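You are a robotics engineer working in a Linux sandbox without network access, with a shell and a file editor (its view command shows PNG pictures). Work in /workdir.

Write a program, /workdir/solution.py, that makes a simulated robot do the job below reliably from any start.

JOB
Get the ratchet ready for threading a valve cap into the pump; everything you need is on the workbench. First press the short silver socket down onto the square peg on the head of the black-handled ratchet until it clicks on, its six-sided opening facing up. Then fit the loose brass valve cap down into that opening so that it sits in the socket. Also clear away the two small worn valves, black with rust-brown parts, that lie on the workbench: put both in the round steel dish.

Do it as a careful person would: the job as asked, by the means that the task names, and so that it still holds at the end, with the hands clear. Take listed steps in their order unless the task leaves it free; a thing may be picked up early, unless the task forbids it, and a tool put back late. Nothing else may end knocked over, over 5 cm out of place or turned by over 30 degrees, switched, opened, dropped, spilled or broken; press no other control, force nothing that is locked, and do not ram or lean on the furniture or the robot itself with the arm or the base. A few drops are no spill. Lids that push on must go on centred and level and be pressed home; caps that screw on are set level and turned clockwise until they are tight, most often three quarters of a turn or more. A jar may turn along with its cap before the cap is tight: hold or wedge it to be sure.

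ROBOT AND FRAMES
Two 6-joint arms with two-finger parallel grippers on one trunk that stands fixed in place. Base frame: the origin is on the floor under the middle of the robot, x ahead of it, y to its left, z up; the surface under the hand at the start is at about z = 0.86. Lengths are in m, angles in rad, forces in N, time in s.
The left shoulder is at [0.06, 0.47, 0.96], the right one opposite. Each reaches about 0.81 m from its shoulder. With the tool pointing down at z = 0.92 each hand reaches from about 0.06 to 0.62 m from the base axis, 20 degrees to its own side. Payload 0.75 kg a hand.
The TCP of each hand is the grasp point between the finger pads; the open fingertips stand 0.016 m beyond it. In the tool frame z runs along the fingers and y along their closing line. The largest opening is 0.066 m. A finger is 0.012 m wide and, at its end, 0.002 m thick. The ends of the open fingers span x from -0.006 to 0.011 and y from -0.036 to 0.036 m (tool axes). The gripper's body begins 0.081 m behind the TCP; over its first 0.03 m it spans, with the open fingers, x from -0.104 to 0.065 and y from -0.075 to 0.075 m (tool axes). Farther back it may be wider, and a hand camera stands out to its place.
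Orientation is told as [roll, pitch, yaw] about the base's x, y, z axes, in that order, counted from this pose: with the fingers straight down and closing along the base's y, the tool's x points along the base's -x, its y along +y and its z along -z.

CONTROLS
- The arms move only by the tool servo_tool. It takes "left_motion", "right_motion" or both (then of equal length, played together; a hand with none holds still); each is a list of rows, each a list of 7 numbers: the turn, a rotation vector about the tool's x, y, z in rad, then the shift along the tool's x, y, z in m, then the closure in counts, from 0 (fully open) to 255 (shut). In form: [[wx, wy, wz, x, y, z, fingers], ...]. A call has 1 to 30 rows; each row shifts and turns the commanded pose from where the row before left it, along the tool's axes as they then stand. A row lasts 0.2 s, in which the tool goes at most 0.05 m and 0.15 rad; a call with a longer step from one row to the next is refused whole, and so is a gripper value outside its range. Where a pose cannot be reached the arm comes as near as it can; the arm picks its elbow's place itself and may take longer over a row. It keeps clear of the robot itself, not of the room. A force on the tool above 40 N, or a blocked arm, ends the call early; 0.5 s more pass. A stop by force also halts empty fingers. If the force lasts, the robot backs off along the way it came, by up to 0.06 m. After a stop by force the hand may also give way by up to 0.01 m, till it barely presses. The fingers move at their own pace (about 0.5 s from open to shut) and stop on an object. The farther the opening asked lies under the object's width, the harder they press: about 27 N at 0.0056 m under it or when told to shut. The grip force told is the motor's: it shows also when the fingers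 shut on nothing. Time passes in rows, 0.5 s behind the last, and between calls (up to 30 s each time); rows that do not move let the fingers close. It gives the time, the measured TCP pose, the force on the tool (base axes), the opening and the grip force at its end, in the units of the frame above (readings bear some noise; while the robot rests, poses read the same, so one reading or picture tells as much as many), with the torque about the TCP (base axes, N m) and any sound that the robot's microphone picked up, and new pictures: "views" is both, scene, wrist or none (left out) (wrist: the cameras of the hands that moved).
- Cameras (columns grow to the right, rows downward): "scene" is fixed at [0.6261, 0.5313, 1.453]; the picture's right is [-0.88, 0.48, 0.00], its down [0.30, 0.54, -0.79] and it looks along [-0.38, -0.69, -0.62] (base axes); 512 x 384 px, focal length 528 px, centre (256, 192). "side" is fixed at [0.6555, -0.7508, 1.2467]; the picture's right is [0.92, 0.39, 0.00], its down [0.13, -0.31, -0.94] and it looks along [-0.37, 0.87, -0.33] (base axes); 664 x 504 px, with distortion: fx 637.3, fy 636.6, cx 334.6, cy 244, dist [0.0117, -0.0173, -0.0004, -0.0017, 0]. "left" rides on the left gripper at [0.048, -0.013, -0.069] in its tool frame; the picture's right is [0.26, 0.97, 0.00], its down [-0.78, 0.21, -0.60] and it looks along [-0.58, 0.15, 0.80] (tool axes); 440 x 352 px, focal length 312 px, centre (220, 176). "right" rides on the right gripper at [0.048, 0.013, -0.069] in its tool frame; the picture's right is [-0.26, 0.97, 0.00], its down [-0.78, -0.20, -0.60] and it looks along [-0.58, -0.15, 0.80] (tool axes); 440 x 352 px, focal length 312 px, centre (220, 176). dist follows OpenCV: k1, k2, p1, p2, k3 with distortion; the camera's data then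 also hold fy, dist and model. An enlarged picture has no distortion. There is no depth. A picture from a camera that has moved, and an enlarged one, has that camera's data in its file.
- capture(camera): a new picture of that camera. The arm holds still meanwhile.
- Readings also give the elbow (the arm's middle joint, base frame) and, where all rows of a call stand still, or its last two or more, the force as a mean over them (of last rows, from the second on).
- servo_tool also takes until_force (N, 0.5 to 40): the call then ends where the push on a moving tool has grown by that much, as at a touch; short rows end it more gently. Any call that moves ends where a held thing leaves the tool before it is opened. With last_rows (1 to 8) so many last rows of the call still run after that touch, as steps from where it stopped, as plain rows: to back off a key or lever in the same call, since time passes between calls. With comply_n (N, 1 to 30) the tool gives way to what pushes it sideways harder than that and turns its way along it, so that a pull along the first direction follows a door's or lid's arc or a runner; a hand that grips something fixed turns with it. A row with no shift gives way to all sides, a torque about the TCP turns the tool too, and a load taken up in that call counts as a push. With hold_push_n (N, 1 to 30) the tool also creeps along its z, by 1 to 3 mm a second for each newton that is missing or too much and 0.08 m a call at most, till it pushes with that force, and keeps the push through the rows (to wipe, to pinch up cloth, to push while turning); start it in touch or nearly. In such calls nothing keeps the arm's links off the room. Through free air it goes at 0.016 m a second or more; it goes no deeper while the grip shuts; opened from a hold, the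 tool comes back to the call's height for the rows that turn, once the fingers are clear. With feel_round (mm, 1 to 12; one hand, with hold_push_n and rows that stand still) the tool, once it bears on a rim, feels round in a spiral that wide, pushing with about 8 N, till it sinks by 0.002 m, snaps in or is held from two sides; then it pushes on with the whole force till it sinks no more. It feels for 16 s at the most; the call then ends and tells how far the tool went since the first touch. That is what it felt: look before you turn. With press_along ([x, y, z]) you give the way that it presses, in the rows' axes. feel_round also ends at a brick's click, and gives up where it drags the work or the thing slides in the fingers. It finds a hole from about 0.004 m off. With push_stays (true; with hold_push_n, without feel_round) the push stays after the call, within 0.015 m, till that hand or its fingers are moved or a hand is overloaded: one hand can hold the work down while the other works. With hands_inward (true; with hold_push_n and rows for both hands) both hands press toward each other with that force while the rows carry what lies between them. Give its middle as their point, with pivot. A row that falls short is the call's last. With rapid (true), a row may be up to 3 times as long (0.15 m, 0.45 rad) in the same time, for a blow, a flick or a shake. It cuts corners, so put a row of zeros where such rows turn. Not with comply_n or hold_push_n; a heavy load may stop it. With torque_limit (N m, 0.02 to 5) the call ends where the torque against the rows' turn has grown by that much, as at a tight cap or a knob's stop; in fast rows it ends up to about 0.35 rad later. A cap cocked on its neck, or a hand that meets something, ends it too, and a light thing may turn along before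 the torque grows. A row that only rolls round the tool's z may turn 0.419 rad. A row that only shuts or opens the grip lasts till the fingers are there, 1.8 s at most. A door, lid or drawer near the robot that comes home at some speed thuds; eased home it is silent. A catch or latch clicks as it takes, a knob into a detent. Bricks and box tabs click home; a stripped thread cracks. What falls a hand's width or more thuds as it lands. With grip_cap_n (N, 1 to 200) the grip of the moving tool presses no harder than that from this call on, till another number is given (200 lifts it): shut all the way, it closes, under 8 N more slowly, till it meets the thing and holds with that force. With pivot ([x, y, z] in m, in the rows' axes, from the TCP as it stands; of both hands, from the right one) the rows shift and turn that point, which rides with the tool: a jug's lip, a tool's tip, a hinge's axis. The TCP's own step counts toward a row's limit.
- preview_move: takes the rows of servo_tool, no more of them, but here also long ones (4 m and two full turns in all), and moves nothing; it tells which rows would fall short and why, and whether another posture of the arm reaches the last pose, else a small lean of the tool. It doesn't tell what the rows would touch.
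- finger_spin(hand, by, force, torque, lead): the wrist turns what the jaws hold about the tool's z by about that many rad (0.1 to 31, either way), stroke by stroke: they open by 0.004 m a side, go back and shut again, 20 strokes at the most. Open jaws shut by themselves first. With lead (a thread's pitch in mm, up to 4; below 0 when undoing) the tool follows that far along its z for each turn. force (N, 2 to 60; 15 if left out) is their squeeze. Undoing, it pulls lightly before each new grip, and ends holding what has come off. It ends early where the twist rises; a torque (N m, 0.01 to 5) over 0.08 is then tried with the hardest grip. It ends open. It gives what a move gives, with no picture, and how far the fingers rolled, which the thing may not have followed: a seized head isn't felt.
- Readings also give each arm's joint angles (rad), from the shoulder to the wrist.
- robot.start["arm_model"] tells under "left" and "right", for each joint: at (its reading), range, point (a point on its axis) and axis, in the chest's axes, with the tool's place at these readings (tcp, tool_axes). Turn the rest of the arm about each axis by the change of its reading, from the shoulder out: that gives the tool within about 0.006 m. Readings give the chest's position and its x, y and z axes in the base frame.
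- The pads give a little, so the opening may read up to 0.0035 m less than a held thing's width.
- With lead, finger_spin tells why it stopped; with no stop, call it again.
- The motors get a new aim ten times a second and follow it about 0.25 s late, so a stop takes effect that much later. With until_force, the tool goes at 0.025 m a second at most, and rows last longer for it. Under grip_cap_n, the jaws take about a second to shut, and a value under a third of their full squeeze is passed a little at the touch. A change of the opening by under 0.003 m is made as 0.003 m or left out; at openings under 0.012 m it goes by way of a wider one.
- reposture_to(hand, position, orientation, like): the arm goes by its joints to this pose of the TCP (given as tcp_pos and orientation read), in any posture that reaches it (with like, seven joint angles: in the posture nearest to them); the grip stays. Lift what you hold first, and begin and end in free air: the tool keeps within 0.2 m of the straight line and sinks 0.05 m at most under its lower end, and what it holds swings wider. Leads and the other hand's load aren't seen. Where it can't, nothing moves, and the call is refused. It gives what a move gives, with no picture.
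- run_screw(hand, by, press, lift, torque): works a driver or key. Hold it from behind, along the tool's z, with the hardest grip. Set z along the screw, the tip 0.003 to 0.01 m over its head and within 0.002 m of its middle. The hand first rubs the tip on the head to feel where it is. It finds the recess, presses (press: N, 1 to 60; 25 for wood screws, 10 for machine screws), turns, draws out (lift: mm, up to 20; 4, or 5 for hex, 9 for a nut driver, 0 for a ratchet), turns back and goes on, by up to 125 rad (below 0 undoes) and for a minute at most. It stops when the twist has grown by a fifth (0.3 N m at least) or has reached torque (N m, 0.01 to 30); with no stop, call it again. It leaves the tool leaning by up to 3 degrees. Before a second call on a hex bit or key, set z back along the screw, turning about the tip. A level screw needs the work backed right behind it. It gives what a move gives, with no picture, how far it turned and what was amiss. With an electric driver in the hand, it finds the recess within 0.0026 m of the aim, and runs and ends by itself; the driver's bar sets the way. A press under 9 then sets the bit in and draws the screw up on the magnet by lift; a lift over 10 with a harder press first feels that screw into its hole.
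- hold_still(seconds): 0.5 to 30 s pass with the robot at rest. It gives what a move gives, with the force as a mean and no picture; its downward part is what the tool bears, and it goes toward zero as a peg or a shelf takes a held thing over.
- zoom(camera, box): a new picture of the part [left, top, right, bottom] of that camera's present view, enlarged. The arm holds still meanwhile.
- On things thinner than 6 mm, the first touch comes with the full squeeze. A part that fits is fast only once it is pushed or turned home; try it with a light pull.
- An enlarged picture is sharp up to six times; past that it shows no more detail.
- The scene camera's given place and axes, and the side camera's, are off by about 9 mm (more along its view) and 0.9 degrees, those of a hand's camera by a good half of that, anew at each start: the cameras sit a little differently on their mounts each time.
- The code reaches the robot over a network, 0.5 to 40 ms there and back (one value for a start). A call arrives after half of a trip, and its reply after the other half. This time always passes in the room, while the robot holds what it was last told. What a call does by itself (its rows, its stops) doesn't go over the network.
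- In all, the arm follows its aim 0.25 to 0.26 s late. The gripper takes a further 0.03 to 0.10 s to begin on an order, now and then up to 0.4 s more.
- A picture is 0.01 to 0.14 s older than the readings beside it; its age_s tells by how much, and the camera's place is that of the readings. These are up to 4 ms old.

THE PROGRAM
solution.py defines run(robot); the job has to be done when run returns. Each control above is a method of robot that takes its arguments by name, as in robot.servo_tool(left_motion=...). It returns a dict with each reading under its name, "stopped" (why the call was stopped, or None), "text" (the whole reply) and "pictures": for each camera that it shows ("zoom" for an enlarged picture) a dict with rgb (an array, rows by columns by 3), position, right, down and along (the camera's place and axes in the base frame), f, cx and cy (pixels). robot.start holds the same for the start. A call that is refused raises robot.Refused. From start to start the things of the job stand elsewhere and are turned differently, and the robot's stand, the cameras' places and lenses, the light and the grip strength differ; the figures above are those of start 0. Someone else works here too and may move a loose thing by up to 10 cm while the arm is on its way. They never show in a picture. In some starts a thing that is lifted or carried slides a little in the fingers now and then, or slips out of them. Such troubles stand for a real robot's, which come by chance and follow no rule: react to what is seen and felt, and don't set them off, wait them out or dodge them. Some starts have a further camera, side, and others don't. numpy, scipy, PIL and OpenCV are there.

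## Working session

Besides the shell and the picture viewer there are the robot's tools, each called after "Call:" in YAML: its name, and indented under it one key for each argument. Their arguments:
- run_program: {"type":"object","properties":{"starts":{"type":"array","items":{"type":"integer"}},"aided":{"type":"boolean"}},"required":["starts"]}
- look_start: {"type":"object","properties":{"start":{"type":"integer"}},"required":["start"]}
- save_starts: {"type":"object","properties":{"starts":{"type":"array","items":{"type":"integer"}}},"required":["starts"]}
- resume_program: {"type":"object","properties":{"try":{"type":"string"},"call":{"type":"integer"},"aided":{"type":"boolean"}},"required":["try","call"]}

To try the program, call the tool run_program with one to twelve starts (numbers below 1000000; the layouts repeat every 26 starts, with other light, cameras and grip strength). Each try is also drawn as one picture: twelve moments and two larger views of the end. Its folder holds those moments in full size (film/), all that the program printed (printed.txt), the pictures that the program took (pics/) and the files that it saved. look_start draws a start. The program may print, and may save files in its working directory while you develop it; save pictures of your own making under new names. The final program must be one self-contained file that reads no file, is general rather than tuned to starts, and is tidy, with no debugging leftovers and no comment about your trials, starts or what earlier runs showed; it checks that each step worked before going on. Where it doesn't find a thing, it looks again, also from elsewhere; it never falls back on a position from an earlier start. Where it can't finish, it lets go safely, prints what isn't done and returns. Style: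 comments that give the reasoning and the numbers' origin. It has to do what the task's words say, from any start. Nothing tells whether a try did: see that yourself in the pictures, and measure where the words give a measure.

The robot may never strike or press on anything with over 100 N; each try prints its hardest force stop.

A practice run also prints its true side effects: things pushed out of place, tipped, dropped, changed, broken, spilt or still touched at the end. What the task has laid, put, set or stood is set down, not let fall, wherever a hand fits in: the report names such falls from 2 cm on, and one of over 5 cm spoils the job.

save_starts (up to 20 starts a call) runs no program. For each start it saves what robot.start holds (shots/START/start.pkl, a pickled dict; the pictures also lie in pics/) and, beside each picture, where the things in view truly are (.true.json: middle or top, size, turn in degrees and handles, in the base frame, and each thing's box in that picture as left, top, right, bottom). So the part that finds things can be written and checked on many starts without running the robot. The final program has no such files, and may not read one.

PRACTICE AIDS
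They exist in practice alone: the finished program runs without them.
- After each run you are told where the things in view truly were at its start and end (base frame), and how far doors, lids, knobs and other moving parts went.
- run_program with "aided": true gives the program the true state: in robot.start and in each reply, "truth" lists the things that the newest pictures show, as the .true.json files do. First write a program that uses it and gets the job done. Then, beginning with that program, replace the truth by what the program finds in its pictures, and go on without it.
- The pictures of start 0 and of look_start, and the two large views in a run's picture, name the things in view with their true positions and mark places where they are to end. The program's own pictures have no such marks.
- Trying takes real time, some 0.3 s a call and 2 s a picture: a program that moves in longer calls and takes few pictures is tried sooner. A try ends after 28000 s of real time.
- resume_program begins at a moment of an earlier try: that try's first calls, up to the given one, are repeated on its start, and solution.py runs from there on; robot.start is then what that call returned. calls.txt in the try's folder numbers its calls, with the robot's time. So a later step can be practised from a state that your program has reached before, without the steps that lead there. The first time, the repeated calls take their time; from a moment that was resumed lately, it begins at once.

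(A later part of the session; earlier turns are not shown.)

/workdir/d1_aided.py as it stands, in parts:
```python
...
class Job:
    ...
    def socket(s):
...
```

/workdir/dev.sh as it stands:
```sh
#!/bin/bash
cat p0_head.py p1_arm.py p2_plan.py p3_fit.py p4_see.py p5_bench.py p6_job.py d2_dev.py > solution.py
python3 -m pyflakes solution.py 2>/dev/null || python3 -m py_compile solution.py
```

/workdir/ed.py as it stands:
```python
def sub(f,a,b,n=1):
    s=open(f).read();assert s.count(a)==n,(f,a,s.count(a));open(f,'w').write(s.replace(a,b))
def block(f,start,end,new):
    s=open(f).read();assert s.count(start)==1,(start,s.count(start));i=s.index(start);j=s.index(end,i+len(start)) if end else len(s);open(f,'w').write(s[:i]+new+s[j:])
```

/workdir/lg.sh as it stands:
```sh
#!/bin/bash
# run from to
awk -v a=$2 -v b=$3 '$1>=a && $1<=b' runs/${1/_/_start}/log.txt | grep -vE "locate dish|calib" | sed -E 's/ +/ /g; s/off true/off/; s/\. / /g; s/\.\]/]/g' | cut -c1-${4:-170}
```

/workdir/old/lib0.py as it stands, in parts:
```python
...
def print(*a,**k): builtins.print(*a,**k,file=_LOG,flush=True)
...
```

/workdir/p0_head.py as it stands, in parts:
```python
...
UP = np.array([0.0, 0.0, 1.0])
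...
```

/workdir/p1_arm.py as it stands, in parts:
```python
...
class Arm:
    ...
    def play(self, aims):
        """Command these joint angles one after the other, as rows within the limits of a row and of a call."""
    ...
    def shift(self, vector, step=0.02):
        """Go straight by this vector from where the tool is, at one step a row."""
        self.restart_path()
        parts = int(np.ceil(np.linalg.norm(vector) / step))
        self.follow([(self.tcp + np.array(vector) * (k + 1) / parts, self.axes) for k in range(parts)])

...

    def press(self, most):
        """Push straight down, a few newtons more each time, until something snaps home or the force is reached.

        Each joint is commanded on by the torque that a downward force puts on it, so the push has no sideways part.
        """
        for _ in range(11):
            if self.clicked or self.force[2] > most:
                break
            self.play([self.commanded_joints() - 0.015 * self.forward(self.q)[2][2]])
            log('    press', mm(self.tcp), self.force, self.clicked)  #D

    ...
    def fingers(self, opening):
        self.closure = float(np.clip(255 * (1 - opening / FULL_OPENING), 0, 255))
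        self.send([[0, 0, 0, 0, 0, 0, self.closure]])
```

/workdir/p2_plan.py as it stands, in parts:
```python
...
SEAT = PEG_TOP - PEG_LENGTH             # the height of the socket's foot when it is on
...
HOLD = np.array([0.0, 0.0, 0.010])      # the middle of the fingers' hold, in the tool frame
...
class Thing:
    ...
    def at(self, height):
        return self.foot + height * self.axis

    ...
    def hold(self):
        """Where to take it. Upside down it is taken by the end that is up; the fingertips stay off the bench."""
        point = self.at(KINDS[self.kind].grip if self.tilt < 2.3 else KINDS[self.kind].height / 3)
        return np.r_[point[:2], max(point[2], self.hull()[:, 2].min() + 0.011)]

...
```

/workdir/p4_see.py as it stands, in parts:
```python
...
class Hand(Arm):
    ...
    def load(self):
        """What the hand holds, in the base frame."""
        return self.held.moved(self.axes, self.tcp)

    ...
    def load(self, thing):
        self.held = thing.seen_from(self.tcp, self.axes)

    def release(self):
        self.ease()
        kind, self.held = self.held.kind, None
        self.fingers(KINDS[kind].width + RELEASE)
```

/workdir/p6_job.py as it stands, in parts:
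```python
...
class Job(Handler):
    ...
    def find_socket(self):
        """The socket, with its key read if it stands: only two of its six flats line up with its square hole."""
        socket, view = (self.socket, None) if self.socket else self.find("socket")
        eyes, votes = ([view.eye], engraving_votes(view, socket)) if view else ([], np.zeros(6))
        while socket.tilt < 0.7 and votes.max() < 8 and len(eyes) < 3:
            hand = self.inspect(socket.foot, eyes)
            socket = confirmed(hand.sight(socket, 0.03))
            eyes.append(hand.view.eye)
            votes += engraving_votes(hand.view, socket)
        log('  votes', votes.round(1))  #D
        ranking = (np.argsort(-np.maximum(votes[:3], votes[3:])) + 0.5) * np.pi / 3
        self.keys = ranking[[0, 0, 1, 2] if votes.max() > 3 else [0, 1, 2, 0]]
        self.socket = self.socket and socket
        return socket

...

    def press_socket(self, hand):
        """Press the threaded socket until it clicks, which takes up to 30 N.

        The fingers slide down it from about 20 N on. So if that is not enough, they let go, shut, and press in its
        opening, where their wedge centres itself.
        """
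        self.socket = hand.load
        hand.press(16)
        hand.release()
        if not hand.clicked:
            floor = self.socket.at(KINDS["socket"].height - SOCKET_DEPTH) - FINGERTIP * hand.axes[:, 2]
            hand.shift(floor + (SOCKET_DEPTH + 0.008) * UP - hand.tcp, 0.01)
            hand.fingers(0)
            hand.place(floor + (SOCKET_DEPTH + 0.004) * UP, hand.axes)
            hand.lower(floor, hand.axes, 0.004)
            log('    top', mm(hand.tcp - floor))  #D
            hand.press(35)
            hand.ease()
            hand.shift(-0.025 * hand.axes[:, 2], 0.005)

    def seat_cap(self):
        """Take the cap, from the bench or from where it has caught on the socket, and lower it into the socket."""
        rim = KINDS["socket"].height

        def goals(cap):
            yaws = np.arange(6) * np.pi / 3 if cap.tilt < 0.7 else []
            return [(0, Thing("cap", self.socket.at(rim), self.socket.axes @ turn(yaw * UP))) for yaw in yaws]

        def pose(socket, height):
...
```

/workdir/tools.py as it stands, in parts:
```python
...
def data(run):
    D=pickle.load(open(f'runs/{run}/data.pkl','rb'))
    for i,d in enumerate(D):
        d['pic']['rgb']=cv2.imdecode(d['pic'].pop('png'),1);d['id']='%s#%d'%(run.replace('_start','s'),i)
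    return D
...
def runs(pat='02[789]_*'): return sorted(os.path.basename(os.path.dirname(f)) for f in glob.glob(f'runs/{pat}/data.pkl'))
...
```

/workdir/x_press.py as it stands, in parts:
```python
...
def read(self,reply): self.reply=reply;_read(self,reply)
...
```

Call:
resume_program:
  try: "040_start19"
  call: 87
  aided: true

```text
start 19: the program ran to its end; ended at 104 s after 8 calls; force stops 0; side effects: socket is still touched; picture: runs/045_start19/film.png
truly, at the start (base frame, m): ratchet wrench drive middle [0.31, -0.008, 0.887], turned to -0.0 degrees (shut 0.0, open 360.0); brass valve cap middle [0.429, 0.041, 0.873], turned -12.0 degrees; wrench socket middle [0.466, 0.21, 0.876], turned -14.0 degrees; worn valve middle [0.473, -0.13, 0.869], turned 72.0 degrees; steel parts dish middle [0.345, -0.262, 0.881], turned -8.0 degrees; worn valve middle [0.384, -0.062, 0.869], turned 30.0 degrees; ratchet wrench middle [0.31, 0.103, 0.874], turned -90.0 degrees; ratchet wrench reversing dial middle [0.31, -0.008, 0.863], turned to -0.0 degrees (shut 0.0, open 40.0); coupler sleeve middle [0.568, 0.168, 1.209], slid to -0.0 (shut 0.0, open 0.005); wheel middle [0.543, -0.134, 0.962], turned to -0.0 degrees (shut 0.0, open 360.0); off button middle [0.566, -0.162, 1.194], slid to -0.0 (shut 0.0, open 0.004); on button middle [0.566, -0.162, 1.214], slid to -0.0 (shut 0.0, open 0.004); flat screwdriver middle [0.502, 0.418, 0.87], turned 1.0 degrees; relief valve middle [0.63, 0.011, 1.144], turned 0.0 degrees; brass blanking plug middle [0.635, 0.033, 1.208], turned 0.0 degrees; pressure knob middle [0.639, 0.168, 1.279], turned to 0.0 degrees (shut 0.0, open 330.0)
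truly, at the end (base frame, m): ratchet wrench drive middle [0.311, -0.009, 0.887], turned to -0.1 degrees (shut 0.0, open 360.0); brass valve cap middle [0.429, 0.041, 0.873], turned -12.0 degrees; wrench socket middle [0.311, -0.009, 0.899], turned -96.0 degrees; worn valve middle [0.473, -0.13, 0.869], turned 72.0 degrees; steel parts dish middle [0.345, -0.262, 0.881], turned -8.0 degrees; worn valve middle [0.384, -0.062, 0.869], turned 30.0 degrees; ratchet wrench reversing dial middle [0.311, -0.009, 0.863], turned to 6.6 degrees (shut 0.0, open 40.0); ratchet wrench middle [0.325, 0.102, 0.874], turned -97.0 degrees; wheel middle [0.543, -0.134, 0.962], turned to -0.0 degrees (shut 0.0, open 360.0); off button middle [0.566, -0.162, 1.194], slid to -0.0 (shut 0.0, open 0.004); on button middle [0.566, -0.162, 1.214], slid to -0.0 (shut 0.0, open 0.004); relief valve middle [0.63, 0.011, 1.144], turned 0.0 degrees; coupler sleeve middle [0.568, 0.168, 1.209], slid to -0.0 (shut 0.0, open 0.005); brass blanking plug middle [0.635, 0.033, 1.208], turned 0.0 degrees; flat screwdriver middle [0.502, 0.418, 0.87], turned 1.0 degrees
truly, parts that move: ratchet wrench drive turns from 0 (shut) to 360 (open) degrees: -0 at the start, -0.2 to -0 on the way, -0.1 at the end; ratchet wrench reversing dial turns from 0 (shut) to 40 (open) degrees: -0 at the start, -0 to 6.6 on the way, 6.6 at the end; coupler sleeve slides from 0 (shut) to 5 (open) mm: -0 at the start, -0 to -0 on the way, -0 at the end; wheel turns from 0 (shut) to 360 (open) degrees: -0 at the start, -0 to -0 on the way, -0 at the end; off button slides from 0 (shut) to 4 (open) mm: -0 at the start, -0 to -0 on the way, -0 at the end; on button slides from 0 (shut) to 4 (open) mm: -0 at the start, -0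 to -0 on the way, -0 at the end; pressure knob turns from 0 (shut) to 330 (open) degrees: 0 at the start, 0 to 0 on the way, 0 at the end; torque setting grip turns from 0 (shut) to 300 (open) degrees: 0 at the start, 0 to 0 on the way, 0 at the end
start [0. 0. 0.] [-11.  15.   0.] [ 0.   0.  -4.5] 1 [312.  -9.] False
press [ 0.1 -0.1 -0.1] [-7. 10.  6.] [ 0.   0.  -4.5] 2 [312.  -9.] False
press [ 0.  -0.1 -0.2] [-8. 12.  8.] [ 0.   0.  -4.5] 2 [312.  -9.] False
press [-0.4 -0.5 -0.4] [-3.  4. 15.] [ 0.   0.  -4.5] 1 [312.  -9.] False
  wiggle [-0.8 -1.1 -8.9] [  7. -12.  16.] [ 0.   0.  -9.5] 0 [312.  -9.] False
press [-0.9 -1.  -9. ] [  5. -10.  16.] [ 0.   0.  -9.5] 0 [311.  -9.] False
  wiggle [-0.9 -0.9 -9.4] [  9. -15.  18.] [ 0.   0.  -9.5] 0 [311.  -9.] False
press [ -0.8  -0.5 -10.3] [ 3. -7. 16.] [ 0.   0.  -9.5] 0 [311.  -9.] False
  wiggle [ -0.9   0.  -12.5] [  8. -14.  20.] [ 0.   0.  -9.5] 0 [311.  -9.] False
```

```bash
cd /workdir && ls runs/042_start12 && cat > t_dial.py <<'EOF'
exec(open('vt.py').read())
for r in runs('03[2389]_*')+runs('04[02]*'):
    D=pickle.load(open(f'runs/{r}/data.pkl','rb'));out=[];last=None
    for d in D:
        T={t['name']:t for t in d['truth'] or []}
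        w,dl,p=T.get('ratchet wrench'),T.get('ratchet wrench reversing dial'),T.get('ratchet wrench drive')
        if w and p:
            cur=(w['yaw']+90,p['now'])
            if last is None or abs(cur[0]-last[0])>2.5 or abs(cur[1]-last[1])>8: out.append('%.0fs y%.0f p%.0f%s'%(d['clock'],*cur,' d%.0f'%dl['now'] if dl else ''));last=cur
    print(r,' | '.join(out[1:]))
EOF
python3 t_dial.py
```

```text
calls.txt
data.pkl
film
film.png
log.txt
pics
printed.txt
solution.py
032_start11 
032_start12 
032_start13 
032_start15 
032_start16 
032_start17 
032_start7 
032_start9 
033_start10 
033_start12 512s y3 p-0 d1
033_start13 
033_start16 276s y3 p-0 d8 | 316s y-4 p-0 d8
033_start6 
033_start9 150s y3 p-0 d15
038_start16 
038_start9 
040_start13 
040_start16 
040_start19 106s y-5 p-0 d1
040_start6 
042_start12 159s y-5 p-0
042_start14 
042_start18 84s y1 p12 d-0 | 145s y1 p22 d0
042_start20 
042_start22 
042_start9 
```

```bash
cd /workdir && cat > e2.py <<'EOF'
from ed import *
block('p6_job.py','    def press_socket','    def seat_cap','''    def press_socket(self, hand):
        """Press the threaded socket until it clicks. The catch takes about 15 N.

        A sideways push makes the socket bind on the peg, and the fingers may then slide down it. Letting go frees
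        it, so each further try begins with a new hold.
        """
        self.socket = replace(hand.load, foot=np.r_[hand.load.foot[:2], self.peg.at(SEAT)[2]])
        for again, most in enumerate((22, 28, 28)):
            if again:
                hand.shift(self.socket.hold() + 0.002 * UP - hand.axes @ HOLD - hand.tcp, 0.005)
                hand.fingers(0)
                hand.load = self.socket
            hand.press(most)
            hand.release()
            if hand.clicked:
                return

''')
block('p1_arm.py','    def press(self, most):','            self.play([self.commanded','''    def press(self, most):
        """Push straight down, a few newtons more each time, until it snaps, gives by 12 mm or the force is reached.

        Each joint is commanded on by the torque that a downward force puts on it, so the push has no sideways part.
        """
        lowest = self.tcp[2] - 0.012
        for _ in range(11):
            if self.clicked or self.force[2] > most or self.tcp[2] < lowest:
                break
''')
EOF
python3 e2.py && ./dev.sh; grep -hE "hover|touch|slid|righted|down " runs/042_start{9,12,14,18,20,22}/log.txt | sed -E 's/ +/ /g' | cut -c1-200
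```

```text
 82 hover -5.0 1.4 5.4 | true -10 -1 3 tilt 19 yaw -2 ERR peg (2.3 0.4 -2.4) (3.4 1.6 0.1) (6.3 2.6 3.8) (4.8 2.1 1.9) final (4.8 2.1 1.9)
 85 early touch
 85 touch -4.4 0.7 -0.9 | true -9 -2 -1 tilt 20 yaw -2
 88 slid 3.8 0.2 0.2 | true -2 -2 0 tilt 19 yaw -2
 94 righted 6.2 -2.8 -2.0 | true -2 -1 1 tilt 1 yaw -0
 111 hover -5.1 0.1 5.0 | true -5 1 5 tilt 20 yaw -0 ERR peg (-2.1 -3.2 -4.5) (-0.9 -1.4 -2.1) (1.9 -0.3 0.3) (0.5 -0.9 -0.9) final (0.1 -0.6 -0.5)
 115 touch -5.6 -0.1 -1.6 | true -6 0 -1 tilt 20 yaw -0
 118 slid 4.6 1.5 -2.1 | true 0 0 -2 tilt 19 yaw -2
 123 righted 6.0 -0.0 -8.2 | true -0 -0 -5 tilt 1 yaw 1
 182 hover -0.2 0.0 3.9 | true 1 -0 4 tilt 0 yaw 0 ERR socket (-2.0 -1.6 -2.1) (-1.9 0.2 0.0) (-1.0 1.6 2.5) (-1.5 0.9 1.2) final (-1.1 0.2 0.4)
 189 down 0.6 0.2 -15.0 | true 2 -1 -15 tilt 1 yaw -2
 87 hover -5.0 -0.1 5.4 | true -7 -1 5 tilt 20 yaw 2 ERR peg (3.0 1.0 -4.4) (1.3 2.2 0.3) (2.9 2.5 4.3) (2.1 2.3 2.3) final (1.8 0.4 -0.1)
 91 touch -5.0 -0.3 -1.0 | true -6 -1 -1 tilt 20 yaw 2
 94 slid 4.4 1.4 -1.7 | true 0 0 -2 tilt 20 yaw 2
 99 righted 7.0 2.1 -6.9 | true 0 0 -5 tilt 1 yaw -1
 170 hover -5.3 -0.3 5.4 | true -6 0 5 tilt 20 yaw 4 ERR peg (-1.4 -3.9 -6.6) (0.2 -1.2 -3.1) (-0.2 0.5 2.5) (0.0 -0.4 -0.3) final (0.5 -0.7 -0.1)
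 174 touch -5.0 -1.2 -1.4 | true -5 -2 -1 tilt 20 yaw 4
 177 slid 3.5 1.2 -2.2 | true 0 -0 -2 tilt 19 yaw 3
 182 righted 5.2 2.1 -7.4 | true -0 0 -4 tilt 1 yaw -0
 340 hover -0.1 -0.4 4.7 | true 1 -1 5 tilt 1 yaw 0 ERR socket (-2.1 -1.6 -5.1) (-2.7 0.3 -0.2) (-0.8 1.2 2.7) (-1.8 0.8 1.3) final (-1.0 0.1 0.2)
 347 down -0.0 -0.3 -16.0 | true 2 -1 -15 tilt 1 yaw 0
 83 hover -5.8 0.1 4.3 | true -7 0 3 tilt 21 yaw 4 ERR peg (4.8 -1.5 1.3) (2.6 -1.1 0.8) (-3.5 -0.7 1.6) (-0.5 -0.9 1.2) final (0.8 -0.2 0.9)
 87 touch -6.6 -1.6 -0.0 | true -7 -2 -1 tilt 21 yaw 4
 90 slid 3.6 0.1 -1.0 | true 0 -0 -2 tilt 20 yaw 2
 96 righted 5.1 2.1 -6.0 | true 1 -1 -4 tilt 1 yaw 0
 71 hover -5.4 0.8 5.4 | true -7 1 6 tilt 20 yaw -2 ERR peg (0.0 0.7 -3.7) (0.4 0.5 -3.2) (4.0 -0.5 0.5) (2.2 -0.0 -1.3) final (1.9 -0.1 -1.1)
 75 touch -6.1 -0.3 -2.5 | true -9 -0 -2 tilt 20 yaw -2
 78 slid 2.8 0.1 -2.3 | true 0 0 -2 tilt 20 yaw 0
 84 righted 3.2 -2.2 -7.0 | true 0 -1 -8 tilt 3 yaw 1
 130 hover -0.2 -0.0 6.8 | true 0 0 8 tilt 1 yaw 0 ERR socket (-3.4 0.6 -3.7) (-1.9 0.3 -2.3) (1.7 -0.4 1.8) (-0.1 -0.1 -0.3) final (-0.2 -0.1 -0.7)
 137 down 2.0 1.4 -15.4 | true 2 -1 -14 tilt 1 yaw -3
 84 hover -5.7 -0.1 3.2 | true -7 -0 3 tilt 20 yaw -0 ERR peg (1.0 -0.7 -2.6) (1.3 0.1 -2.0) (-1.1 0.0 2.4) (0.1 0.1 0.2) final (1.0 0.3 -0.2)
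 88 touch -6.3 -0.8 -1.3 | true -7 -2 -2 tilt 20 yaw -0
 91 slid 3.7 0.6 -1.5 | true -0 -0 -2 tilt 18 yaw -0
 96 righted 3.1 -0.5 -7.9 | true -1 0 -7 tilt 3 yaw 2
 191 hover -0.1 0.2 4.7 | true -0 0 5 tilt 1 yaw 0 ERR socket (-1.7 -0.3 -1.6) (-0.8 -0.1 -0.3) (0.2 0.4 1.3) (-0.3 0.2 0.5) final (-0.1 0.1 0.2)
 197 down 0.6 -0.7 -16.1 | true 2 -1 -15 tilt 1 yaw 0
 77 hover -5.2 0.1 5.2 | true -7 0 5 tilt 20 yaw -0 ERR peg (2.9 -2.7 0.5) (2.0 -1.5 -0.3) (0.8 0.7 -1.4) (1.4 -0.4 -0.8) final (1.3 -0.4 -0.3)
 81 touch -6.0 -1.9 -1.7 | true -7 -1 -1 tilt 20 yaw -2
 84 slid 4.4 -0.1 -1.6 | true 0 -0 -1 tilt 19 yaw -2
 90 righted 5.2 1.5 -8.5 | true -0 -0 -5 tilt 1 yaw -1
 141 hover -2.4 1.2 4.7 | true -2 1 5 tilt 0 yaw 0 ERR socket (0.8 0.4 2.0) (0.2 0.6 1.0) (-0.9 0.2 -0.6) (-0.3 0.4 0.2) final (-0.5 0.1 0.2)
 147 down 1.7 2.3 -15.1 | true 1 2 -16 tilt 1 yaw 1
```

```bash
cd /workdir && sed -i 's/ranking\[\[0, 0, 1, 2\] if votes.max() > 3 else \[0, 1, 2, 0\]\]/ranking[[0, 0, 0] if votes.max() > 3 else [0, 1, 2, 0]]/' p6_job.py && ./dev.sh && ./lg.sh 042_12 205 325 150 | grep -vE "vantage|move \[|notice" | cut -c1-140
```

```text
 206 #56 identify cap(387,216,9 t1 y48 s0.51) d [-21.7 14.7 9.1] | off [ 2 -4 9] tilt 0
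 206 #57 locate cap(389,214,7 t3 y49 s0.71) d [ 2 -2.1 -1.6] | off [ 4 -6 7] tilt 0
 206 fetch cap(389,214,7 t3 y49 s0.71) direct [left yaw -11 lean 15 cost 0.2] detour [left yaw -11 lean 15 cost 4.5]
 212 #58 locate cap(386,212,4 t3 y49 s0.68) d [-3.6 -2.4 -3.4] | off [ 0 -8 4] tilt 0
 212 #59 locate cap(386,212,3 t3 y49 s0.68) d [ 0.4 -0.1 -0.5] | off [ 1 -8 3] tilt 0
 218 #60 locate cap(385,214,3 t3 y49 s0.67) d [-0.9 2.2 -0.5] | off [-0 -6 2] tilt 0
 220 opening 0.0213
 222 #61 load cap(384,215,15 t3 y49 s0.66) d [ 0.2 0.3 -0.1] | off [ 0 -6 3] tilt 1
 222 seat [left yaw -56 lean 17 cost 0.0]
 225 SETBACK stopped in row 1 (left hand): the held thing left the tool; the commanded pose is now the measured one
 251 survey ratchet(322,-24,0 t0 y87 s0.43) dish(417,-252,4 t4 y-1 s0.83) valve(394,-115,0 t0 y0 s1.00) valve(385,-93,0 t0 y0 s1.00) valve(4
 251 inspect [321.7 -24.2 875 ] [right yaw 60 lean 17 cost 0.0]
 255 #68 locate peg(308,-10,10 t0 y44 s0.15) d [-13.2 14 9.7] | off [-1 -4 10] tilt None
 255 #69 locate peg(304,-17,17 t0 y88 s0.21) d [-4 -6.9 6.8] | off [ -6 -11 17] tilt None
 255 #70 locate socket(311,-4,27 t0 y1 s0.47) d [-11 20.6 5.1] | off [1 2 5] tilt 0
 255 #71 locate socket(312,-1,24 t3 y0 s0.56) d [ 0.8 2.3 -3.1] | off [1 4 2] tilt 0
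 255 #71 locate socket(312,-1,24 t4 y4 s0.53) d [ 0.6 0.6 -0.5] | off [1 5 2] tilt 0
 255 inspect [383.7 208.8 860 ] [left yaw 60 lean 6 cost 3.6]
 263 #73 identify cap(377,224,6 t75 y15 s0.63) d [-9.9 13.8 6.3] | off [-2 -6 -0] tilt 78
 263 #74 locate cap(377,224,6 t75 y15 s0.63) d [ 0.1 0.3 -0.4] | off [-2 -6 -1] tilt 78
 263 fetch cap(377,224,6 t75 y15 s0.63) direct None detour [left yaw -50 lean -28 cost 6.3]
 272 #75 locate cap(379,221,0 t75 y16 s0.61) d [ 2.3 -2.8 -5.5] | off [ 0 -9 -6] tilt 78
 272 #76 locate cap(379,222,-0 t75 y16 s0.62) d [-0.1 0.1 -0.5] | off [ 0 -9 -7] tilt 78
 277 #77 locate cap(378,223,2 t75 y16 s0.67) d [-1.2 1.7 1.6] | off [-1 -7 -5] tilt 78
 280 opening 0.0239
 282 #78 load cap(377,223,16 t75 y16 s0.60) d [0.6 0.6 0.1] | off [-1 -7 -5] tilt 78
 282 aside [left yaw -60 lean 48 cost 1.6] cap(430,220,0 t1 y-30 s0.60)
 290 #79 load cap(426,220,19 t2 y-30 s0.65) d [ 0.1 0.2 -0.4] | off [1 6 2] tilt 1
 297 inspect [430 220 860] [left yaw -135 lean 6 cost 3.7]
 304 #81 identify cap(431,206,3 t1 y30 s0.67) d [-3.3 -6.1 3.2] | off [ 2 -9 3] tilt 0
 304 #82 locate cap(431,205,3 t2 y30 s0.68) d [-0.1 -0.5 -0.4] | off [ 2 -9 2] tilt 0
 304 fetch cap(431,205,3 t2 y30 s0.68) direct [left yaw -30 lean 15 cost 0.0] detour [left yaw -30 lean 15 cost 14.1]
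 312 #83 locate cap(430,208,5 t3 y30 s0.69) d [-1.3 2.1 2.4] | off [ 1 -7 5] tilt 0
 312 #84 locate cap(430,207,5 t3 y30 s0.69) d [ 0.3 -0.2 -0.4] | off [ 1 -7 4] tilt 0
 318 #85 locate cap(429,209,4 t3 y30 s0.70) d [-0.9 1.9 -0.9] | off [ 0 -5 3] tilt 0
 320 opening 0.0213
 322 #86 load cap(429,210,16 t3 y30 s0.67) d [ 0.1 0 -0.2] | off [ 0 -6 4] tilt 0
 322 seat [left yaw -56 lean 14 cost 0.0]
```

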